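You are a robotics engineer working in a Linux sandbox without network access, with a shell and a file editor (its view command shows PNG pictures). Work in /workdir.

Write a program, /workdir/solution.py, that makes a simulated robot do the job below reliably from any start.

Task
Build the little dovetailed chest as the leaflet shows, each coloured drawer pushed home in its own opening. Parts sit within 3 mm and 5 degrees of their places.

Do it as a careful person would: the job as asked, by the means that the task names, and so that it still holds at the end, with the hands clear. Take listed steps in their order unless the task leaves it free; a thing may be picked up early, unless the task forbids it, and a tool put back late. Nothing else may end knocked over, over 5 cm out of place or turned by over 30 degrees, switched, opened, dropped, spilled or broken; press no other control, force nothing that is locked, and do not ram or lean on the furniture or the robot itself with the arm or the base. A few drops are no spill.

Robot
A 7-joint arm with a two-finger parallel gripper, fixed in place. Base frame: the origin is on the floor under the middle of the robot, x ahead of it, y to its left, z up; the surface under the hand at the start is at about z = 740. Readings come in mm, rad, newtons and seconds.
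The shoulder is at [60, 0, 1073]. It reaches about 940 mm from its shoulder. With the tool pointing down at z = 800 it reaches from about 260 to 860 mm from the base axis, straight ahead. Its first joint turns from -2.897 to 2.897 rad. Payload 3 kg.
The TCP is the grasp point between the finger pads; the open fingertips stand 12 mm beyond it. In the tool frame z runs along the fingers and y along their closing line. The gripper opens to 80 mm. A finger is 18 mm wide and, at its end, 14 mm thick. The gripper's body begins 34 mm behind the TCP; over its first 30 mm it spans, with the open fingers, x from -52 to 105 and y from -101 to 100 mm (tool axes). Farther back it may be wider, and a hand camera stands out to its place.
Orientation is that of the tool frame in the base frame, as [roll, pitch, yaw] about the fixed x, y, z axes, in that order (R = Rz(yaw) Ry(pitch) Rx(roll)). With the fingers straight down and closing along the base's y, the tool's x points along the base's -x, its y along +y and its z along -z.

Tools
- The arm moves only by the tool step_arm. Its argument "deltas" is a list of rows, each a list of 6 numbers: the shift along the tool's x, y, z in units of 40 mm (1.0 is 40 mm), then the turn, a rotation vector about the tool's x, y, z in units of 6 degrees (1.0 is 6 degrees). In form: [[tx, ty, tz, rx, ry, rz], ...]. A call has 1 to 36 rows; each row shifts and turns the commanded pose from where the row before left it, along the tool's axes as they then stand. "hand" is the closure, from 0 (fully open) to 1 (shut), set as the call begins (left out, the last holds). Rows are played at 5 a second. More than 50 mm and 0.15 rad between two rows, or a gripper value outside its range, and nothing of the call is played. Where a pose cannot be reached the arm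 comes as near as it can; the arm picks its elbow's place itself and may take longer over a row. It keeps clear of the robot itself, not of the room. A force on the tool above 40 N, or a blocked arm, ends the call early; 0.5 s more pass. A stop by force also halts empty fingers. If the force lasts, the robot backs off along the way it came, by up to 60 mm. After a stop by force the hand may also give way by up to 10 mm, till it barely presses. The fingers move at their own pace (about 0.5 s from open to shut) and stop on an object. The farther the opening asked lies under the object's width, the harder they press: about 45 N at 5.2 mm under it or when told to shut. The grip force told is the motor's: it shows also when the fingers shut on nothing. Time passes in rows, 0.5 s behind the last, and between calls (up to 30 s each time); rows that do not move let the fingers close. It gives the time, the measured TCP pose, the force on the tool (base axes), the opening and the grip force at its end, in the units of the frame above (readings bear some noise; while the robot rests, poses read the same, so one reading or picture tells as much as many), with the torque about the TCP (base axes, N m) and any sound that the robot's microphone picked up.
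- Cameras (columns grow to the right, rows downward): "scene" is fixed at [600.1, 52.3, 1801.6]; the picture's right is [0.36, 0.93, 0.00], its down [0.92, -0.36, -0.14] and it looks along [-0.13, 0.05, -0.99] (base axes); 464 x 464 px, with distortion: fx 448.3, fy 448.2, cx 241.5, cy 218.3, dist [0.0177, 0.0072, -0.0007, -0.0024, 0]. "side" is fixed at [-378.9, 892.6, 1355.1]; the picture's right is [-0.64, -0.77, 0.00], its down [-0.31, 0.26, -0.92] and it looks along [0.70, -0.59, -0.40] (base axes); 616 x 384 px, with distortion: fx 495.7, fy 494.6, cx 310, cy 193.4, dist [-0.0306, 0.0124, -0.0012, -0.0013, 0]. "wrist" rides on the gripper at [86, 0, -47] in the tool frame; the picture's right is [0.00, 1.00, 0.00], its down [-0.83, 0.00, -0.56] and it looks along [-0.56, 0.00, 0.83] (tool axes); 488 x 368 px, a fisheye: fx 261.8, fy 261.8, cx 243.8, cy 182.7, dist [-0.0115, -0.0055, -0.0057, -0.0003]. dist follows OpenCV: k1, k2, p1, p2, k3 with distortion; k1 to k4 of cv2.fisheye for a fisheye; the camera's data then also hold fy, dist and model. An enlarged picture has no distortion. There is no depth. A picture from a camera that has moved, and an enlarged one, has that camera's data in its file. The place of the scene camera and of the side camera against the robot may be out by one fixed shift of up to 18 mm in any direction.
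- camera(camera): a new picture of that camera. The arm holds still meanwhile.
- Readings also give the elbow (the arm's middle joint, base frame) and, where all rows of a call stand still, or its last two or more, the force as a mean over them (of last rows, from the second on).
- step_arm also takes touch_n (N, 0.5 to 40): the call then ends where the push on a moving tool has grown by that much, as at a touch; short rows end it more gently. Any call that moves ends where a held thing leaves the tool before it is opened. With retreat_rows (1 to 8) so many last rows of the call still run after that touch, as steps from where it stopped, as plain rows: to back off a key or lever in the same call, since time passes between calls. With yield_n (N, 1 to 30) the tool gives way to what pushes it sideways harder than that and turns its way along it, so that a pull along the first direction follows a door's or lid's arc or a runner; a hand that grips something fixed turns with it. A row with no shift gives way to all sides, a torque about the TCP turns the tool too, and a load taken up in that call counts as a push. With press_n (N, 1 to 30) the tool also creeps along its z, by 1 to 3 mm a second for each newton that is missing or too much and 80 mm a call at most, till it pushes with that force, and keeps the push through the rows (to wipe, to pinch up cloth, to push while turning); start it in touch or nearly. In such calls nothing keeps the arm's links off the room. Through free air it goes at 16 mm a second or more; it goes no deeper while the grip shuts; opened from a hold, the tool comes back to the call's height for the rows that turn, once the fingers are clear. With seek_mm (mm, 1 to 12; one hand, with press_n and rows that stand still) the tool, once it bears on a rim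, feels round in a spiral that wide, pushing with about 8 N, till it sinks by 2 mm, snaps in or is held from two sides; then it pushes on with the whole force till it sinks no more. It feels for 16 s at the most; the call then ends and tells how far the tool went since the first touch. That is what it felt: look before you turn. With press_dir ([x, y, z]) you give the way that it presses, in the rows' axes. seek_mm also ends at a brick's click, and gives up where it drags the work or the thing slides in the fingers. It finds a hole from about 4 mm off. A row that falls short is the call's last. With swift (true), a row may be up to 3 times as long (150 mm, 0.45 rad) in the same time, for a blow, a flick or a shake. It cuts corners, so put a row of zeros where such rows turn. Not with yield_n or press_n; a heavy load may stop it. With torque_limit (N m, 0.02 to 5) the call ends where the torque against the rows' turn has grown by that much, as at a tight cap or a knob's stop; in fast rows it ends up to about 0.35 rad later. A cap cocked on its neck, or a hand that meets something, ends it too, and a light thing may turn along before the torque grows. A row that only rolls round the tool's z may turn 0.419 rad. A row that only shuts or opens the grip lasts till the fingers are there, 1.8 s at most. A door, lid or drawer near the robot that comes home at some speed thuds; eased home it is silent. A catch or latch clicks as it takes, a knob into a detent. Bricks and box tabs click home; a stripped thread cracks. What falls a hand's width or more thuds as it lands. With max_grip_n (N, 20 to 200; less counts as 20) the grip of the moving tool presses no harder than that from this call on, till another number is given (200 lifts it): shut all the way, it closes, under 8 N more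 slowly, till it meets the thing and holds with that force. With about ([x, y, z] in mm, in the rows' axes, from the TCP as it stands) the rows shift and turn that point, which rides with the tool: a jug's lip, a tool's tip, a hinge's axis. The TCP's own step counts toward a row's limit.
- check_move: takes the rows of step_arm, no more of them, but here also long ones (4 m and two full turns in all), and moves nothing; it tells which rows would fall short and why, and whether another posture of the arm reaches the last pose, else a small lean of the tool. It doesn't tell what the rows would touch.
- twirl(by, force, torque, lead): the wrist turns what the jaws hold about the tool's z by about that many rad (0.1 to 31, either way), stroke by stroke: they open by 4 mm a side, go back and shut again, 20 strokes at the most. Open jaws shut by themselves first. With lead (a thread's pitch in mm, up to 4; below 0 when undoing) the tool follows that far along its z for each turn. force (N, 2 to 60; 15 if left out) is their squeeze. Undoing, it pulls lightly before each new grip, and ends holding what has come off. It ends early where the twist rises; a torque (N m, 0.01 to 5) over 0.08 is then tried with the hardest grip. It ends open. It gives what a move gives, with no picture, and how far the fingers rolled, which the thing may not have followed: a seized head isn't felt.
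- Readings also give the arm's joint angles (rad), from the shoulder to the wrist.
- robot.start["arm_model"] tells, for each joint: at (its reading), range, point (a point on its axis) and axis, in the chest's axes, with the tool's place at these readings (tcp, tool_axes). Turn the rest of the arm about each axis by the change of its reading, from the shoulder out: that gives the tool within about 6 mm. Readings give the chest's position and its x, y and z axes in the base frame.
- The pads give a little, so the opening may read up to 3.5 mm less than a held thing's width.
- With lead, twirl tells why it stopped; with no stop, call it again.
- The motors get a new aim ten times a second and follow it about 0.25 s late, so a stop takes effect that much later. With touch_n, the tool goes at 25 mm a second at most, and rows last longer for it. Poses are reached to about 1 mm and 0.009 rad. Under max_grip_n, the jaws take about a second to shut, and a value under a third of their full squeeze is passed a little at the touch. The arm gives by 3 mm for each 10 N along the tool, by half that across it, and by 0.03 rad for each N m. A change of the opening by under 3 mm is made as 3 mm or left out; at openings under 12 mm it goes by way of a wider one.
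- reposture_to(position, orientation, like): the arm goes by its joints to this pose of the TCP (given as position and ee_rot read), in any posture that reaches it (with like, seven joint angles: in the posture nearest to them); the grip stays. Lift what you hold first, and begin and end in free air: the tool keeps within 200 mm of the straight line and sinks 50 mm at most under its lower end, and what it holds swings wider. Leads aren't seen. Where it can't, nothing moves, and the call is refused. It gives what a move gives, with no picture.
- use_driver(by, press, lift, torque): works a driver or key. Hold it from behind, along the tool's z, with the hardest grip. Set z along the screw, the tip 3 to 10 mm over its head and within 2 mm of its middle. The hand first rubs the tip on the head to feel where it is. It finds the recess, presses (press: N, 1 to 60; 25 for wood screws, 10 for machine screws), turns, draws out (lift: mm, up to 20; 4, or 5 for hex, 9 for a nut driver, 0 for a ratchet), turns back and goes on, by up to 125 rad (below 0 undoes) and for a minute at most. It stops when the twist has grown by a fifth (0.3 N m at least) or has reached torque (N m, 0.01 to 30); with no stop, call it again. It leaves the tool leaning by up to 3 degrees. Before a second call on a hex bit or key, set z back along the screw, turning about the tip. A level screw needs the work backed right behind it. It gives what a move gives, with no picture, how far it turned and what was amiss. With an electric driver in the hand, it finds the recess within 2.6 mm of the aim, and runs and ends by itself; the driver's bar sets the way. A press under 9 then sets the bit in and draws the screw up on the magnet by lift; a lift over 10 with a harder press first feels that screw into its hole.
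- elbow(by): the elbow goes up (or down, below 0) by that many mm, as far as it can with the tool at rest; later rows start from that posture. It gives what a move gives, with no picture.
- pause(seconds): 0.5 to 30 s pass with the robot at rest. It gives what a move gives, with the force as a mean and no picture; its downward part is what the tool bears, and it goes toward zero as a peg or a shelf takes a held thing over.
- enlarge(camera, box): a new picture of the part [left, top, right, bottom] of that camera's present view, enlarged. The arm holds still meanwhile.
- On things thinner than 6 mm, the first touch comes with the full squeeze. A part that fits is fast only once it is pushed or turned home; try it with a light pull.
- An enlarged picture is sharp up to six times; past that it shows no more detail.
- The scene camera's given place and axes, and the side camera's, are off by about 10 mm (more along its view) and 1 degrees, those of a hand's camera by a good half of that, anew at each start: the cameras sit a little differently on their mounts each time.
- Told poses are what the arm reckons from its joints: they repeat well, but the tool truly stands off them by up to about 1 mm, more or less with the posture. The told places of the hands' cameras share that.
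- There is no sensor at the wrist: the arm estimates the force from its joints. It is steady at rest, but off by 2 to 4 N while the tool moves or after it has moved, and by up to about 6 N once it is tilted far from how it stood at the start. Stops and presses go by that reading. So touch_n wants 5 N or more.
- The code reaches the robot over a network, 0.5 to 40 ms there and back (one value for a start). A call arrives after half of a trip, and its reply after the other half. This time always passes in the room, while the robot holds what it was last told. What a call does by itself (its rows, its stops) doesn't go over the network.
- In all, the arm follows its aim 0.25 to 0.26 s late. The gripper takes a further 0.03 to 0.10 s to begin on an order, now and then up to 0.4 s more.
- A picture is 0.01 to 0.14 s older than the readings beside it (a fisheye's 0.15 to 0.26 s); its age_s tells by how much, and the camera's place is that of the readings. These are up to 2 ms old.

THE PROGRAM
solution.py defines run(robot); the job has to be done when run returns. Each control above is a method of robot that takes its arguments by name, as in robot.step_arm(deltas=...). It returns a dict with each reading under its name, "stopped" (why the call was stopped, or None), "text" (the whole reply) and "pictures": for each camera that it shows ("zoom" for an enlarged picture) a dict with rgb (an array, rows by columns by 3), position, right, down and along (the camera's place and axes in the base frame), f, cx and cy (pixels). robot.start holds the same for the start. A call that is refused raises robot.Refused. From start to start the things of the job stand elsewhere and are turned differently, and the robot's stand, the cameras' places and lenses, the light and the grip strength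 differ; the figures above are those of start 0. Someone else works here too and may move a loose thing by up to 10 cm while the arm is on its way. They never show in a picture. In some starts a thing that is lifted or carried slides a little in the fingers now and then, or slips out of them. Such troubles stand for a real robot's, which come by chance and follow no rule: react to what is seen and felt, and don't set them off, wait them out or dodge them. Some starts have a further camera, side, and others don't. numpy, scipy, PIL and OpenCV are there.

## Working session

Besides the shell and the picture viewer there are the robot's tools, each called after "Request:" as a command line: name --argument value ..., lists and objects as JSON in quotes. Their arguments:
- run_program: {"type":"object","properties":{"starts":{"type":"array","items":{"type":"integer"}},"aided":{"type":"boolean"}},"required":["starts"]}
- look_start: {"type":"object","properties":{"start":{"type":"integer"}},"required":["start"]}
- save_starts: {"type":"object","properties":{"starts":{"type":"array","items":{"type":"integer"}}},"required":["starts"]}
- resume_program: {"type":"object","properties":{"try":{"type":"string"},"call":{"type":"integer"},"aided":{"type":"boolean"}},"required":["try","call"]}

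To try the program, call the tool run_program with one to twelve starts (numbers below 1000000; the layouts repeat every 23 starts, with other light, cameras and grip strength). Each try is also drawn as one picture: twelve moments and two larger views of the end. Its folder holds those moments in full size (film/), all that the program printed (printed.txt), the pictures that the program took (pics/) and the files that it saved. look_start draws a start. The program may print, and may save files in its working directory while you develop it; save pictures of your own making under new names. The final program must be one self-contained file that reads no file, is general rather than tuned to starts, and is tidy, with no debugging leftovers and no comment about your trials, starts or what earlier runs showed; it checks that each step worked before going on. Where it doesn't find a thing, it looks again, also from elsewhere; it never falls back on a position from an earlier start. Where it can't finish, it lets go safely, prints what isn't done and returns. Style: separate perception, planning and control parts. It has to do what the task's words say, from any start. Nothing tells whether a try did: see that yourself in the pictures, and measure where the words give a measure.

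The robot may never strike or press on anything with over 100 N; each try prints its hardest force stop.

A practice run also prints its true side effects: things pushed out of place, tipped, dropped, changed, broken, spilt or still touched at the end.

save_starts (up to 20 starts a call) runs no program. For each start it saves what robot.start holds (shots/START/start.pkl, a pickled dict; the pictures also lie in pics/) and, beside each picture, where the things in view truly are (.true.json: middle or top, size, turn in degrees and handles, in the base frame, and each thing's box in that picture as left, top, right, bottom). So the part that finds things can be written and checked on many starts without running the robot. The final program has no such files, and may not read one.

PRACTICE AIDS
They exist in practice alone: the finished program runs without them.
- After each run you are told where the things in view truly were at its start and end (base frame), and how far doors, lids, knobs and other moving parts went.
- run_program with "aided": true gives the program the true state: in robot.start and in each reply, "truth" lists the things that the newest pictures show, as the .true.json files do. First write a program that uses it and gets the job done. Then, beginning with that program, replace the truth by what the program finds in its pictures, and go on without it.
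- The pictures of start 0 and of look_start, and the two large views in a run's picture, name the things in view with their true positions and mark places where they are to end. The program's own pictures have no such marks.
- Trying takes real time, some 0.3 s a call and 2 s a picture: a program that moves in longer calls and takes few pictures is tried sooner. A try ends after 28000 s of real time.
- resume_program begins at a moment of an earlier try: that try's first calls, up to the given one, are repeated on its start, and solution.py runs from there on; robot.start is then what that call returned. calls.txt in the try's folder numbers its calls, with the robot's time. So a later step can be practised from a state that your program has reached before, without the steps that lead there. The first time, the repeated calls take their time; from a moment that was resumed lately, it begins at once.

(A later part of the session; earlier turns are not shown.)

```bash
cd /workdir && cat src/e_eye.py src/g_kinematics.py
```

```text
# ======================================================================================
# Perception: the hand's camera, and what is known of the bench
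# ======================================================================================

ON_BENCH = (30, 30, 1.0, 0.3, 0.3, 20)
LOOSE = (10, 10, 6, 12, 12, 12)
AT_REST = (0.6, 0.6, 0.3, 0.08, 0.08, 0.25)
PUSHED = (3, 3, 0.3, 0.08, 0.08, 2)
SEATED = (0.35, 0.25, 0.2, 0.1, 0.1, 0.25)
GRIPPED = (0.7, 0.25, 0.7, 0.3, 0.7, 0.3)
SLID = (2, 0.25, 2, 0.3, 2, 0.3)
RIGID = (0.02,) * 6
# How freely a search varies each of a pose's shifts and turns.
ON_A_PLANE = np.array([1, 1, 0.3, 0.1, 0.1, 1])
ANY_WAY = np.array([1, 1, 0.5, 1, 1, 1])
# Shares of a thing's edges that a view has to bear out.
SEEN, WELL_SEEN = 0.5, 0.78


class World:
    """The latest known pose of everything on the bench."""

    def __init__(self):
        self.bodies, self.racks = {}, []

    def __getitem__(self, name):
        return self.bodies[name]

    @property
    def chest(self):
        """The base and all that sits in it."""
        base = self["base"]
        return [base] + [body for body in self.bodies.values() if body.parent is base]

    @property
    def load(self):
        """The part in the fingers, if any."""
        return next((body for body in self.bodies.values() if body.held), None)

    def others(self, *bodies):
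        """All that stands on the bench besides these bodies."""
        return [b for b in (*self.bodies.values(), *self.racks) if b not in bodies and not b.held]

    def set_loose(self, body, pose):
        body.parent, body.held = None, False
        body.expect(pose, LOOSE if body.name in PARTS and body.name != "base" else ON_BENCH)

    def set_held(self, body, in_tool):
        body.parent, body.held = Node(np.eye(4), GRIPPED), True
        body.expect(in_tool, RIGID)

    def set_seated(self, body):
        body.parent, body.held = self["base"], False
        body.expect(PARTS[body.name][1], SEATED)

    def add_rack(self, body):
        """Note the rails in which a thin part stands on its board."""
        pose = shift(*body.pose[:2, 3], TABLE + BOARD_THICKNESS) @ rz(heading(body.pose[:, 0]))
        self.racks.append(Body("rack", RACKS[body.shape], pose))


class Eye:
    """Takes enlarged pictures with the hand's camera."""

    def __init__(self, robot, arm):
        self.robot, self.arm, self.tint = robot, arm, None
        lens = robot.start["pictures"]["wrist"]
        self.focal, self.centre = lens["f"], np.array([lens["cx"], lens["cy"]])
        self.size = np.array(lens["rgb"].shape[1::-1])
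        camera = frame(lens["position"])
        axes = np.array([lens["right"], lens["down"], lens["along"]]).T
        camera[:3, :3] = Rotation.from_matrix(axes).as_matrix()
        self.mount = Node(inv(arm.pose) @ camera, (5, 5, 5, 0.7, 0.7, 0.7))

    def look(self, points, margin=8.0):
        """A view that holds these points, with `margin` mm round them."""
        seen = moved(inv(self.arm.pose @ self.mount.local), points)
        depth = np.maximum(seen[:, 2:], 30)
        low = np.clip((seen[:, :2] - margin) / depth, -1.1, 1.0).min(0)
        high = np.clip((seen[:, :2] + margin) / depth, -1.0, 1.1).max(0)
        return self.window((low + high) / 2, max((high - low).max() / 2, 0.16))

    def window(self, middle, half):
        """A view of a square of directions, given as tangents from the camera's axis."""
        corners = middle + half * np.array([[-1, -1], [1, -1], [-1, 1], [1, 1]])
        radii = np.linalg.norm(corners, axis=1, keepdims=True) + 1e-9
        u, v = (self.centre + self.focal * corners * np.arctan(radii) / radii).T
        box = np.array([[max(u[0], u[2]), max(v[0], v[1])], [min(u[1], u[3]), min(v[2], v[3])]])
        box = np.clip(box, [[0, 0], [60, 60]], [self.size - 60, self.size])
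        self.arm.steady()
        reply = self.robot.enlarge(camera="wrist", box=[int(round(x)) for x in box.ravel()])
        return View(reply["pictures"]["zoom"], self.arm.pose, round(self.arm.gap), self.mount)

    def clues(self, views, covered=()):
        clues = [Clues(view, self.tint) for view in views]
        for clue in clues:
            clue.cover(covered)
        return clues


def edge_matches(body, views, others=(), balance=0.0):
    """The amount of the body's visible edges that the views bear out, and the whole amount.

    With `balance` (up to 1), short edges count more nearly as much as long ones.
    """
    matched = total = 0.0
    for view in views:
        chosen = view.edges_in_sight(body, others)
        if len(chosen):
            edges, lines = view.measure(body, chosen, 3), body.shape.edge_line[chosen]
            close = np.exp(-(edges.offsets / np.hypot(1.0, 0.25 * edges.scale)) ** 2)
            weight = edges.lit * body.shape.edge_weight[chosen] / (1 + (2 * edges.unsure / edges.scale) ** 2)
            weight /= np.maximum(np.bincount(lines)[lines] / 4, 1) ** balance
            matched += (weight * np.sqrt(edges.strength) * close).sum()
            total += weight.sum()
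    return matched, total


def support(body, views, others=()):
    """The share of the body's visible edges that the views bear out."""
    matched, total = edge_matches(body, views, others)
    return matched / (total + 10)


def evidence(body, views, others=(), balance=0.0):
    """How much more of the body's edges the views bear out than chance would."""
    matched, total = edge_matches(body, views, others, balance)
    return matched - 0.35 * total


def paint_of(drawer, clues):
    """The colour of the drawer's front."""
    return max(DRAWERS, key=lambda name: likeness(Body(name, DRAWER, drawer.pose), drawer.pose[None], clues, 1.0))


def best_fit(body, poses, views, others, world, spans=(6, 4, 3, 2, 2)):
    """Fit a loose body from each of the poses and keep the best; gives its lead over the next."""
    results = []
    for pose in poses:
        world.set_loose(body, pose)
        for view in views:
            view.tool.local = view.tool.prior
        fit_edges(views, [body], others, spans)
        results.append((evidence(body, views, others), body.local, [view.tool.local for view in views]))
    results.sort(key=lambda result: -result[0])
    world.set_loose(body, results[0][1])
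    for view, tool in zip(views, results[0][2]):
        view.tool.local = tool
    return results[0][0] - results[min(1, len(results) - 1)][0]


def tell_apart(body, views, others, world):
    """Choose among the body's lookalike poses; gives the lead of the best."""
    lead = np.inf
    for _ in range(2 if len(body.shape.lookalikes) > 1 else 0):
        poses = [body.pose @ turn for turn in body.shape.lookalikes]
        lead = best_fit(body, poses, views, others, world, (4, 3, 2))
    return lead


def nearer_than(body, view, others):
    """The other parts that may stand between the camera and the body."""
    eye = view.camera[:3, 3]
    limit = np.linalg.norm(view.pose_of(body)[:3, 3] - eye)
    return [other for other in others if other.name in PARTS and other.name != "base"
            and np.linalg.norm(view.pose_of(other)[:3, 3] - eye) < limit]


def climb_near(body, pose, clues, tolerance, freedom):
    """The poses near this one at which the body best matches the clues."""
    seeds = jittered(pose[None], tolerance * freedom, 12, np.random.default_rng(1))
    return list(climb(body, seeds, clues, tolerance, freedom, 6)[0][:3])


def guesses_near(body, views, eye, others, tolerance):
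    """The body's expected pose and those near it at which it best matches the views."""
    clues = [eye.clues([view], nearer_than(body, view, others))[0] for view in views]
    freedom = ON_A_PLANE if body.name == "base" else ANY_WAY
    return [body.pose, *climb_near(body, body.pose, clues, tolerance, freedom)]


def carcase_of(world):
    """The chest without its drawers, as one body."""
    names = tuple(sorted(part.name for part in world.chest if part.name not in DRAWERS))
    return Body("base", carcase_shape(names), world["base"].pose)


def follow_chest(views, eye, world, pushes=()):
    """Correct the poses of the chest's parts by new views; gives their support.

    The chest is taken to have stayed where it was unless another pose fits clearly better.
    `pushes` are poses to which it may have been pushed.
    """
    base, chest, held = world["base"], world.chest, [world.load] if world.load else []
    others, nodes = world.others(*chest) + held, [*(view.tool for view in views), *chest]

    def restore(state):
        for node, local in zip(nodes, state):
            node.local = local

    def attempt(state, pose, spread):
        restore(state)
        base.expect(pose, spread)
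        fit_edges(views, chest, others)
        matched, total = np.sum([edge_matches(part, views, chest + others) for part in chest], axis=0)
        return matched / (total + 10), [node.local for node in nodes]

    share, state = attempt([node.local for node in nodes], blend(on_bench(BASE, base.pose), base.pose, 0.7), AT_REST)
    guesses = list(pushes)
    if share < WELL_SEEN:
        found = climb_near(carcase_of(world), base.pose, eye.clues(views, held), 7, ON_A_PLANE)
        guesses += [base.pose, *(on_bench(BASE, pose) for pose in found)]
    best = max((attempt(state, guess, PUSHED) for guess in guesses), key=lambda result: result[0], default=(0,))
    if best[0] > share + 0.06:
        log("follow chest", share, best[0])  #dev
        share, state = best
    restore(state)
    base.expect(base.local, AT_REST)
    return share


def follow_load(views, eye, world, may_slide):
    """Correct how the held part sits in the fingers; gives its support."""
    load, others = world.load, world.others()
    grip, start = load.parent, load.parent.local

    def attempt(guess, spread):
        grip.expect(guess, spread)
        fit_edges(views, [load], others)
        distance, angle = gap_between(start, grip.local)
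        return evidence(load, views, others, 0.75) / len(views) - 0.12 * (distance + angle), grip.local

    guesses = likely_grips(load, eye.clues(views[-1:])[0]) if may_slide else []
    stayed = max((attempt(start @ shift(0, 0, z), GRIPPED) for z in (0, -0.7, 0.7)), key=lambda result: result[0])
    slid = max((attempt(guess, SLID) for guess in guesses), key=lambda result: result[0], default=stayed)
    follow_load.lead = slid[0] - stayed[0]  #dev
    grip.expect(slid[1] if slid[0] > stayed[0] + 4.0 else stayed[1], GRIPPED)
    return support(load, views, others)


def calibrate(eye, world, views, far_views):
    """Find how the camera sits on the hand from views of the base from several sides."""
    base = world["base"]
    guess, found = base.pose, []
    for view in views:
        world.set_loose(base, guess)
        base.expect(guesses_near(base, [view], eye, (), 9)[1], LOOSE)
        fit_edges([view], [base], (), (8, 6, 4, 3, 2, 2))
        log("calib view", support(base, [view]), base.pose[:3, 3])  #dev
        if support(base, [view]) > 0.4:
            found.append((view, base.pose))
    world.set_loose(base, on_bench(BASE, guess))
    if len(found) < 3:
        return False
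    for view, pose in found:
        view.tool.local = base.pose @ inv(pose) @ view.tool.local
    views = [view for view, _ in found]
    fit_edges(views, [base], (), (3,) * 6, [eye.mount])
    lead = tell_apart(base, views, (), world)
    world.set_loose(base, on_bench(BASE, base.pose))
    fit_edges(views + far_views, [base], (), (3, 2, 2, 2), [eye.mount])
    log("calibrated", support(base, views), lead, six(inv(eye.mount.prior) @ eye.mount.local), six(base.pose))  #dev
    return support(base, views) > 0.5


def on_bench(shape, pose):
    """The pose levelled and set down on the bench's top."""
    pose = levelled(pose)
    return shift(0, 0, TABLE - moved(pose, shape.corners)[:, 2].min()) @ pose


# ======================================================================================
# Planning: the arm's reach
# ======================================================================================

def tool_down(yaw=0.0, lean=0.0):
    """Tool orientation with the camera looking along `yaw`, the fingers leaning that way."""
    return rz(yaw) @ ry(-lean) @ ry(180)


class Kinematics:
    """The arm's joints, from the model that the robot gives at the start."""

    def __init__(self, start):
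        model, origin = start["arm_model"], np.array(start["chest position"], float)
        self.home = np.array(model["at"], float)
        self.low, self.high = np.array(model["range"], float).T
        self.points = np.array(model["point"], float) + origin
        self.axes = unit(np.array(model["axis"], float))
        self.home_tool = frame(np.array(model["tcp"], float) + origin)
        self.home_tool[:3, :3] = Rotation.from_matrix(np.array(model["tool_axes"]).T).as_matrix()
        self.shoulder = self.points[0]

    def chain(self, joints):
        """Tool pose, and each joint's place and axis."""
        pose, points, axes = np.eye(4), [], []
        for point, axis, angle in zip(self.points, self.axes, joints - self.home):
            points.append(pose[:3, :3] @ point + pose[:3, 3])
            axes.append(pose[:3, :3] @ axis)
            turn = frame(rotvec=axis * angle)
            turn[:3, 3] = point - turn[:3, :3] @ point
            pose = pose @ turn
        return pose @ self.home_tool, np.array(points), np.array(axes)

    def bearing(self, position):
        return heading(position[:2] - self.shoulder[:2])

    def follow(self, joints, goal, steps=40):
        """Joints near the given ones that put the tool at `goal`, or None."""
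        joints = np.array(joints, float)
        for _ in range(steps):
            tool, points, axes = self.chain(joints)
            turn = cv2.Rodrigues(goal[:3, :3] @ tool[:3, :3].T)[0].ravel()
            error = np.r_[(goal[:3, 3] - tool[:3, 3]) / 300, turn]
            size = np.linalg.norm(error)
            if size < 1.5e-3:
                return joints
            jacobian = np.c_[np.cross(axes, tool[:3, 3] - points) / 300, axes].T
            damped = jacobian @ jacobian.T + 2e-4 * np.eye(6)
            joints = joints + jacobian.T @ np.linalg.solve(damped, error * min(1, 0.3 / size))
        return None

    def posture(self, goal):
        """Joints for `goal` with the elbow up, or None where they come near their limits."""
        bearing = self.bearing(goal[:3, 3])
        seed = np.array([np.radians(bearing), 0.2, 0.0, 2.3, 0.0, 0.64, 0.0])
        along = goal[:3, 2]
        lean = np.cross(along, -UP)
        upright = frame(rotvec=unit(lean) * np.arccos(np.clip(-along[2], -1, 1))) @ goal
        yaw = wrapped(heading(-upright[:3, 0]) - bearing - 45) + 45
        seed[6] = -np.radians(yaw)
        joints = self.follow(seed, goal)
        return joints if joints is not None and self.margin(joints) > 0 else None

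    def margin(self, joints):
        """How far (rad) the joints are from the limits that are kept."""
        spare = np.array([0.15, 0.15, 0.15, 0.45, 0.15, 0.1, 0.12])
        return min((joints - self.low - spare).min(), (self.high - 0.08 - joints).min())
```

```bash
cd /workdir && cat src/h_planning.py src/k_control.py
```

```text
# ======================================================================================
# Planning: room, grasps and ways
# ======================================================================================

FAR = 40.0


def distance_between(first, first_pose, second, second_pose):
    """The gap between two volumes (never too large, FAR at the most)."""
    least = FAR
    if np.linalg.norm(first_pose[:3, 3] - second_pose[:3, 3]) < first.radius + second.radius + FAR:
        relative = inv(second_pose) @ first_pose
        for one, other, pose in ((first, second, relative), (second, first, inv(relative))):
            points = moved(pose, one.wire)
            points = points[((points > other.low - least) & (points < other.high + least)).all(1)]
            if len(points):
                least = min(least, other.distance(points).min())
    return least


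def room_for(volume, pose, obstacles):
    """The gap between a volume and the nearest obstacle."""
    return min([FAR] + [distance_between(volume, pose, body.shape, body.pose) for body in obstacles])


def lowest(volume, pose):
    return moved(pose, volume.corners)[:, 2].min()


def hand_room(tool, gap, obstacles):
    hand = hand_volume(round(gap))
    return min(room_for(hand, tool, obstacles), lowest(hand, tool) - TABLE)


@dataclass(frozen=True, eq=False)
class Grasp:
    tool: np.ndarray      # in the part's frame
    width: float
    cost: float

    @property
    def opening(self):
        return min(self.width + 14, 80)


def _grasps(shape, width, closing, points, leans):
    """Grasps from above at these points, closing along x or y, for all the shape's symmetries."""
    grasps = []
    for point, lean, flip in itertools.product(points, leans, (0, 180)):
        tool = shift(*point[:3]) @ tool_down(90 if closing == "x" else 0, lean) @ rz(flip)
        grasp = Grasp(tool, width, point[3] + abs(lean) / 10)
        if distance_between(hand_volume(grasp.opening), tool, shape, np.eye(4)) > 1.8:
            grasps.append(grasp)
    return grasps


@lru_cache(maxsize=None)
def grasps_of(shape):
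    """All ways to hold the shape, the best first."""
    fan = (0, 10, -10, 20, -20, 30, -30)
    if shape is SIDE:
        points = [(0, 0, 26, 0), (0, 0, 32, 1.5), *((0, y, 28, 2) for y in (-20, 20)),
                  *((0, y, 28, 3) for y in (-35, 35))]
        grasps = _grasps(shape, 12, "x", points, fan)
        grasps += [Grasp(rx(180) @ g.tool @ rz(180), g.width, g.cost) for g in grasps]
    elif shape is BACK:
        grasps = _grasps(shape, 6, "y", [(0, 0, 26, 0), (-25, 0, 26, 2), (25, 0, 26, 2)], fan)
    elif shape is DIVIDER:
        points = [(0, -37, 12, 0), (0, -33, 12, 0.2), (0, -41, 11, 1.2)]
        grasps = [g for g in _grasps(shape, 6, "x", points, (37, 42, 50, 58)) if g.tool[1, 0] > 0]
        grasps += _grasps(shape, 6, "x", [(0, 0, 8, 0)], fan)
    elif shape is SHELF:
        grasps = _grasps(shape, 6, "x", [(0, 0, 8, 0), (0, -20, 8, 2)], fan[:5])
    elif shape is TOP:
        grasps = _grasps(shape, 14, "y", [(0, 0, 9.5, 0), (0, 0, 12, 0.5)], fan[:5])
    else:
        grasps = [Grasp(g.tool, g.width, abs(tilt_of(g.tool) - 18) / 10)
                  for g in _grasps(shape, 56, "x", [(0, -23, 11, 0)], (18, 24, 12, 6))]
        grasps += _grasps(shape, 56, "x", [(0, 0, 8, 1)], fan[:5])
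        grasps += _grasps(shape, 4, "y", [(0, 46, 11, 3)], fan)
    grasps = [Grasp(s @ g.tool, g.width, g.cost) for g in grasps for s in shape.symmetries]
    return sorted(grasps, key=lambda grasp: grasp.cost)


@dataclass(frozen=True)
class Joint:
    """How a part goes into the chest: along `way` (in the base's frame) by `depth`.

    `tips` are the ends of its leading edge, from the middle of the seated part.
    """
    way: tuple
    depth: float
    tips: tuple

    def out(self, distance):
        """The shift that takes a seated part this far back out."""
        return frame(-distance * np.array(self.way, float))


DOWN, INWARD = (0, 0, -1), (0, 1, 0)
JOINTS = {
    SIDE: Joint(DOWN, 11.7, ((0, -22, -51.7), (0, 22, -51.7))),
    BACK: Joint(DOWN, 80.0, ((-62, 0, -39.8), (62, 0, -39.8))),
    DIVIDER: Joint(DOWN, 4.6, ((0, -35, -20.6), (0, 35, -20.6))),
    SHELF: Joint(INWARD, 81.8, ((-62, 40.9, -18.3), (62, 40.9, -18.3))),
    TOP: Joint(DOWN, 11.7, ((-66, 0, -17.5), (66, 0, -17.5))),
    DRAWER: Joint(INWARD, 82.0, ((-28, 48, -18), (28, 48, 18))),
}
# The parts to the left and to the right between which a part goes.
NEIGHBOURS = {
    "back": ("left side", "right side"), "shelf": ("left side", "right side"),
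    "top": ("left side", "right side"), "red": ("left side", "divider"),
    "yellow": ("divider", "right side"), "blue": ("left side", "shelf"), "green": ("shelf", "right side"),
}
STANDOFF = 25.0
BACKOFF = 45.0
STAGING_COST = 2.5
RESITING_COST = 6.0


def seat_of(name, world):
    """A part's place in the base's frame, allowing for the play of its neighbours."""
    shape, seat = PARTS[name]
    if name not in NEIGHBOURS:
        return seat
    joint = JOINTS[shape]
    mouths = moved(joint.out(joint.depth), seat[:3, 3] + joint.tips)
    left, right = (moved(world[other].local @ inv(PARTS[other][1]), mouth) - mouth
                   for other, mouth in zip(NEIGHBOURS[name], mouths))
    x, y, _ = (left + right) / 2
    if joint.way == INWARD:
        return shift(x) @ seat
    turn = np.degrees((right - left)[1] / (mouths[1] - mouths[0])[0])
    return shift(x, y) @ about(seat[:3, 3], rz(turn)) @ seat


def backed(tool, distance=BACKOFF):
    return tool @ shift(0, 0, -distance)


def lifted(tool, height):
    return shift(0, 0, height) @ tool


def is_free(tools, gap, obstacles, margin):
    return all(hand_room(tool, gap, obstacles) > margin for tool in tools)


def parts_before(name):
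    """The chest as it stands, at the origin, when this part is due."""
    names = list(PARTS)[:max(3, list(PARTS).index(name))]
    return [Body(other, *PARTS[other]) for other in names if other != name]


def clears_chest(name, tool, gap, margin):
    hand = hand_volume(round(gap))
    return room_for(hand, tool, parts_before(name)) > margin and lowest(hand, tool) > BASE.low[2] + 5


@lru_cache(maxsize=None)
def release_gap(name, grasp):
    """How far from home the part is let go to keep the hand off the chest; None if that fails."""
    shape, seat = PARTS[name]
    joint, tool = JOINTS[shape], seat @ grasp.tool
    if tool[2, 2] > -0.45 or (joint.way == INWARD and tool[1, 0] > 0):
        return None
    for short in np.arange(20, 55, 2.0) if shape is DRAWER else [0.0]:
        tools = [joint.out(d) @ tool for d in np.linspace(short, joint.depth, 4)]
        tools += [backed(tools[0], d) for d in (20, BACKOFF)]
        if all(clears_chest(name, t, grasp.opening, 3.5 if short else 2.0) for t in tools):
            return short
    return None


@lru_cache(maxsize=None)
def pushes_of(name):
    """Tool poses, in the base's frame, with the shut fingers on the knob of a drawer that is home."""
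    knob = frame(moved(PARTS[name][1], (0, -48, -2)))
    tools = [knob @ tool_down(90, lean) @ shift(9, 0, -12) for lean in (20, 15, 24, 28, 33)]
    tools += [knob @ tool_down(90, lean) @ shift(9, 0, -12) @ rz(180) for lean in (34, 42)]
    return [tool for tool in tools if clears_chest(name, tool, 0, 2.5)]


class Planner:
    """Chooses grasps, the chest's place, places to look from, and ways through the air."""

    def __init__(self, kinematics, world):
        self.arm, self.world = kinematics, world

    def reaches(self, poses, spare=0.0):
        """Whether the arm can go through these poses in one posture."""
        joints = self.arm.posture(poses[0])
        for pose in poses[1:]:
            if joints is None or self.arm.margin(joints) <= spare:
                return False
            joints = self.arm.follow(joints, pose)
        return joints is not None and self.arm.margin(joints) > spare

    def run_length(self, tools, gap, obstacles):
        """Through how many of these poses the hand can go in one stroke."""
        joints = self.arm.posture(tools[0])
        for count, tool in enumerate(tools):
            joints = None if joints is None else self.arm.follow(joints, tool)
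            if joints is None or self.arm.margin(joints) <= 0 or hand_room(tool, gap, obstacles) < 6:
                return count
        return len(tools)

    def can_pick(self, body, grasp, obstacles, spare=0.0):
        tool = body.pose @ grasp.tool
        poses = [tool, backed(tool, 20), backed(tool), lifted(tool, 30)]
        return (tool[2, 2] < -0.45 and is_free(poses, grasp.opening, obstacles, 2.5 + spare / 2)
                and self.reaches(poses, spare / 100))

    def can_insert(self, name, grasp, base, obstacles, spare=0.0):
        shape, seat = PARTS[name]
        joint, short = JOINTS[shape], release_gap(name, grasp)
        if short is None:
            return False
        parts = [base @ joint.out(d) @ seat for d in np.linspace(joint.depth + STANDOFF, short, 3)]
        poses = [part @ grasp.tool for part in parts]
        poses.append(backed(poses[-1]))
        return (all(room_for(shape, part, obstacles) > 3 + spare for part in parts)
                and is_free(poses, grasp.opening, obstacles, 4 + spare) and self.reaches(poses, spare / 100))

    def push_for(self, name, base, obstacles, spare=0.0):
        """A pose from `pushes_of` with which the arm can push the drawer in, or None."""
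        for tool in pushes_of(name):
            poses = [base @ shift(0, -d, 0) @ tool for d in (0, 35, 70)]
            poses.append(lifted(poses[-1], 30))
            if is_free(poses, 0, obstacles, 4 + spare) and self.reaches(poses, spare / 100):
                return tool
        return None

    def grasp_for(self, body, joints):
        """The best grasp that serves both to pick the body up and to put it in its place."""
        world, found = self.world, []
        base, obstacles = world["base"].pose, world.others(body, *world.chest)
        for grasp in grasps_of(body.shape):
            if found and grasp.cost > found[0][1].cost + 0.3:
                break
            if self.can_pick(body, grasp, world.others(body)) and self.can_insert(body.name, grasp, base, obstacles):
                tools = body.pose @ grasp.tool, base @ PARTS[body.name][1] @ grasp.tool
                rolls = [joints, *(self.arm.posture(tool) for tool in tools)]
                found.append((abs(np.diff([r[6] for r in rolls if r is not None])).sum(), grasp))
        return min(found, key=lambda entry: entry[0])[1] if found else None

    def sliding_way(self, site):
        """Poses through which the chest can slide and turn to `site`, or None."""
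        start, obstacles = self.world["base"].pose, self.world.others(*self.world.chest)
        need = min(8.0, room_for(BASE, start, obstacles) - 0.5)
        step = site[:3, 3] - start[:3, 3]
        turn = wrapped(heading(site[:, 0]) - heading(start[:, 0]))
        slides = np.linspace(0, 1, 2 + int(np.linalg.norm(step) / 10))
        for angle, when in itertools.product((turn, turn - 360 * np.sign(turn)), (1.0, 0.5, 0.0)):
            turns = np.linspace(0, angle, 2 + int(abs(angle) / 6))
            stages = ([(s, 0) for s in slides if s < when] + [(when, t) for t in turns]
                      + [(s, angle) for s in slides if s > when])
            way = [frame(s * step) @ start @ rz(t) for s, t in stages]
            if all(room_for(BASE, pose, obstacles) > need for pose in way):
                return way
        return None

    def on_known_bench(self):
        """A test of whether points lie among the things that stand on the bench."""
        known = [o for o in self.world.others() if o.name in FIXTURES or o.name == "base"]
        sides = ConvexHull(np.vstack([moved(o.pose, o.shape.corners)[:, :2] for o in known])).equations
        return lambda points: (points[:, :2] @ sides[:, :2].T + sides[:, 2]).max() < 25

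    def staging_for(self, body):
        """A grasp, and a pose to set the body down in, from which it can then be fitted."""
        world, shape = self.world, body.shape
        base, others, is_on_bench = world["base"].pose, world.others(body), self.on_known_bench()
        beside = world.others(body, *world.chest)
        boards = [o for o in others if o.name.endswith("board")]
        firsts = [g for g in grasps_of(shape) if self.can_pick(body, g, others)][:8]
        wanted = [g for g in grasps_of(shape) if self.can_insert(body.name, g, base, beside)][:2]
        middle = moved(base, (0, -170, 0))
        steps = np.arange(-300, 301, 30.0)
        for x, y in sorted(itertools.product(steps, steps), key=lambda step: np.hypot(*step)):
            for turn in (0, 30, -30, 60, -60, 90, -90, 135, -135, 180) if firsts and wanted else ():
                pose = rz(turn) @ base @ PARTS[body.name][1]
                pose[:3, 3] = middle + (x, y, 0)
                pose = on_bench(shape, pose)
                under = [b for b in boards if b.shape.distance(moved(inv(b.pose), moved(pose, shape.corners) * [1, 1, 0] + b.pose[2, 3] * UP)).max() < 0]
                pose = lifted(pose, BOARD_THICKNESS * len(under))
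                if (not is_on_bench(moved(pose, shape.corners))
                        or room_for(shape, pose, [o for o in others if o not in under]) < 12):
                    continue
                staged = Body(body.name, shape, pose)
                if any(self.can_pick(staged, g, others, 10.0) for g in wanted):
                    for grasp in firsts:
                        if self.can_pick(staged, grasp, others, 6.0):
                            return grasp, pose
        return None, None

    def sites(self):
        """Free poses for the chest near the present one, with the cost of getting there."""
        world, is_on_bench = self.world, self.on_known_bench()
        base, obstacles = world["base"].pose, world.others(*world.chest)
        steps = np.arange(-120, 121, 30.0)
        moves = [(np.hypot(x, y) / 40 + abs(turn) / 150, x, y, turn)
                 for x, y, turn in itertools.product(steps, steps, np.arange(-165, 181, 15))]
        for cost, x, y, turn in sorted(moves):
            site = shift(x, y) @ base @ rz(turn)
            if cost == 0 or (is_on_bench(moved(site, BASE.corners)) and room_for(BASE, site, obstacles) > 12):
                yield cost, site

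    def way_to_site(self, names):
        """The chest's way to a near pose at which these parts can be fitted in turn, or None."""
        world, needs = self.world, []
        for count, name in enumerate(names, 1):
            obstacles = [o for o in world.others(*world.chest) if o.name not in names[:count]]
            grasps = grasps_of(world[name].shape)
            picks = list(itertools.islice((g for g in grasps if self.can_pick(world[name], g, obstacles)), 24))
            needs.append((name, [g for g in grasps if release_gap(name, g) is not None][:6], picks, obstacles))

        def extra_cost(site, name, inserts, picks, obstacles):
            if name in DRAWERS and self.push_for(name, site, obstacles, 6.0) is None:
                return np.inf
            chest = [Body(part.name, part.shape, site @ part.pose) for part in parts_before(name)]
            pose, direct, staged = world[name].pose, [g for g in picks if release_gap(name, g) is not None], False
            for grasp in direct + picks:
                if is_free([pose @ grasp.tool, backed(pose @ grasp.tool)], grasp.opening, chest, 10):
                    staged = True
                    if grasp not in direct:
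                        break
                    if self.can_insert(name, grasp, site, obstacles, 6.0):
                        return min(grasp.cost - direct[0].cost, STAGING_COST)
            if staged and any(self.can_insert(name, g, site, obstacles, 6.0) for g in inserts):
                return STAGING_COST * bool(direct)
            return np.inf

        best, way = np.inf, None
        for cost, site in self.sites():
            if cost > best - 0.5:
                break
            for need in needs:
                later = names.index(need[0])
                cost += min(extra_cost(site, *need), RESITING_COST * (1 + 1 / later) if later else np.inf)
                if cost >= best:
                    needs.insert(0, needs.pop([n is need for n in needs].index(True)))
                    break
            else:
                found = [] if np.allclose(site, world["base"].pose) else self.sliding_way(site)
                if found is not None:
                    best, way = cost, found
        log("site cost", best)  #dev
        return way

    def can_fit_here(self, name):
        world = self.world
        base, obstacles = world["base"].pose, world.others(world[name], *world.chest)
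        return (any(self.can_insert(name, grasp, base, obstacles) for grasp in grasps_of(world[name].shape))
                and (name not in DRAWERS or self.push_for(name, base, obstacles) is not None))

    def viewpoint(self, target, yaws, distance, mount, gap, lean):
        """A free tool pose from which the camera looks at `target` along one of the yaws."""
        obstacles = self.world.others()
        for farther, yaw, more in itertools.product((0, 50), yaws, (0, 15, -15, 30, -30)):
            tool = tool_down(yaw, lean + more)
            camera = tool @ mount
            tool[:3, 3] = target - (distance + farther) * camera[:3, 2] - camera[:3, 3]
            if hand_room(tool, gap, obstacles) > 25 and self.arm.posture(tool) is not None:
                return tool
        return None

    def route(self, start, joints, goal, gap):
        """Tool poses that lead from `start` to `goal` without touching anything, or None."""
        obstacles, load = self.world.others(), self.world.load

        def room(tool):
            carried = FAR if load is None else room_for(load.shape, tool @ load.pose, obstacles)
            return min(hand_room(tool, gap, obstacles), carried)

        def hang(tool):
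            bottom = lowest(hand_volume(round(gap)), tool)
            return tool[2, 3] - min(bottom, lowest(load.shape, tool @ load.pose) if load else bottom)

        distance, angle = gap_between(start, goal)
        ceiling = max(moved(o.pose, o.shape.corners)[:, 2].max() for o in obstacles
                      if o.name != "leaflet") + 25 if len(obstacles) > 3 else TABLE + 150
        floors = [ceiling, ceiling + 50, ceiling + 110, ceiling + 170]
        if distance < 130 and angle < 70:
            floors.insert(0, 0)
        ends = np.array([start[:3, 3], goal[:3, 3]])
        slack = np.array([room(start), room(goal)]) - 2.0
        for floor in floors:
            height = floor + max(hang(start), hang(goal))
            up, first = self._raised(start, height, lambda pose: self.arm.follow(joints, pose))
            over, last = self._raised(goal, height, self.arm.posture)
            if first is None or last is None:
                continue
            count = 1 + int(max(abs(last - first).max() / 0.14, gap_between(up, over)[0] / 42))
            swing = [self.arm.chain(first + (last - first) * k / count)[0] for k in range(1, count)]
            way = [up, *swing, over, goal]
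            checks = [blend(a, b, part) for a, b in zip([start] + way, way) for part in (0.5, 1.0)]
            needs = [min(20, (slack + 0.2 * np.linalg.norm(ends - pose[:3, 3], axis=1)).min())
                     for pose in checks]
            if all(room(pose) > need for pose, need in zip(checks, needs)):
                return way
        return None

    @staticmethod
    def _raised(pose, height, solve):
        """The pose lifted towards `height` as far as the arm reaches, with its joints."""
        for part in (1.0, 0.6, 0.3, 0.0):
            higher = lifted(pose, part * max(0.0, height - pose[2, 3]))
            joints = solve(higher)
            if joints is not None:
                break
        return higher, joints


# ======================================================================================
# Control
# ======================================================================================

class Trouble(Exception):
    """A step did not go as planned."""


class Lost(Trouble):
    """A part is not where it was taken to be."""


class Arm:
    """Moves the tool through poses given in the base frame, and works the fingers.

    Rows count from the commanded pose, `aim`; the tool settles within about 1 mm of it.
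    """

    def __init__(self, robot):
        self.robot, self.at_rest = robot, True
        self.random = np.random.default_rng(0)
        self._note(robot.start)
        self.aim = self.pose

    def _note(self, reply):
        self.pose = frame(reply["position"])
        self.pose[:3, :3] = Rotation.from_euler("xyz", reply["ee_rot"]).as_matrix()
        self.joints = np.array(reply["joint angles"], float)
        self.force = np.array(reply["contact_force"], float)
        self.gap, self.stopped = reply["finger_gap"], reply["stopped"]
        self.text = reply["text"]  #dev

    def glide(self, poses, step=48.0, rest=0, **options):
        """Go through the poses in rows of `step` mm at most; False if the robot stopped early."""
        rows, aims = [], [self.aim]
        for goal in poses:
            start = aims[-1]
            distance, angle = gap_between(start, goal)
            count = int(np.ceil(max(distance / step, angle / 8.4) - 1e-4))
            aims += [blend(start, goal, (k + 1) / count) for k in range(count)]
        aims += aims[-1:] * (rest if len(aims) > 1 else max(rest, 1))
        for before, after in zip(aims, aims[1:]):
            six = twist(inv(before) @ after)
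            rows.append([*(six[:3] / 40).tolist(), *(np.degrees(six[3:]) / 6).tolist()])
        for first in range(0, len(rows), 36):
            self._note(self.robot.step_arm(deltas=rows[first:first + 36], **options))
            self.aim = aims[min(first + 36, len(rows))]
            if self.stopped or "press_n" in options or not self.is_at(self.aim, 6.0):
                self.aim = self.pose
                break
        self.at_rest = rest >= 2 and not self.stopped
        return not self.stopped

    def reach(self, poses, **options):
        """As `glide` through free air, but it is trouble if the tool does not arrive."""
        if not (self.glide(poses, **options) and self.is_at(poses[-1], 6.0)):
            raise Trouble(self.stopped or "the arm fell short")
        self.relearn_aim()

    def relearn_aim(self):
        """With the tool free, its measured pose tells where the aim truly is."""
        distance, angle = gap_between(self.aim, self.pose)
        self.aim = blend(self.aim, self.pose, 0.8 if distance > 1.3 or angle > 0.7 else 0.3)

    def nudge(self, vector, **options):
        """Shift the aim by a vector, and nothing else."""
        return self.glide([frame(vector) @ self.aim], **options)

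    def is_at(self, goal, within=4.0):
        distance, angle = gap_between(self.pose, goal)
        return distance < within and angle < 2.5

    def steady(self):
        if not self.at_rest:
            self.glide([], rest=2)

    def repose(self, goal, joints):
        self._note(self.robot.reposture_to(
            position=goal[:3, 3].tolist(), like=joints.tolist(),
            orientation=Rotation.from_matrix(goal[:3, :3]).as_euler("xyz").tolist()))
        self.aim, self.at_rest = self.pose, False

    def fingers(self, gap):
        self.glide([], hand=float(np.clip(1 - gap / 80, 0, 1)))

    def line_up(self, goal, tips, tolerances, tries=25):
        """Bring the points `tips` (tool frame) to where they would be with the tool at `goal`.

        `tolerances` are vectors, each the inverse of the miss allowed in its direction. The arm
        moves in coarse steps, so it is tried with slightly different aims till one lands well.
        """
        middle = tips.mean(0)
        for attempt in range(tries):
            miss = abs((moved(self.pose, tips) - moved(goal, tips)) @ tolerances.T).max()
            if miss < 1 + attempt / tries:
                break
            dither = self.random.normal(size=6) * np.r_[[0.15] * 3, [np.radians(0.2)] * 3]
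            self.reach([goal @ about(middle, untwist(dither * bool(attempt)))], step=6.0)
        log("line up", attempt, miss)  #dev
        return miss
```

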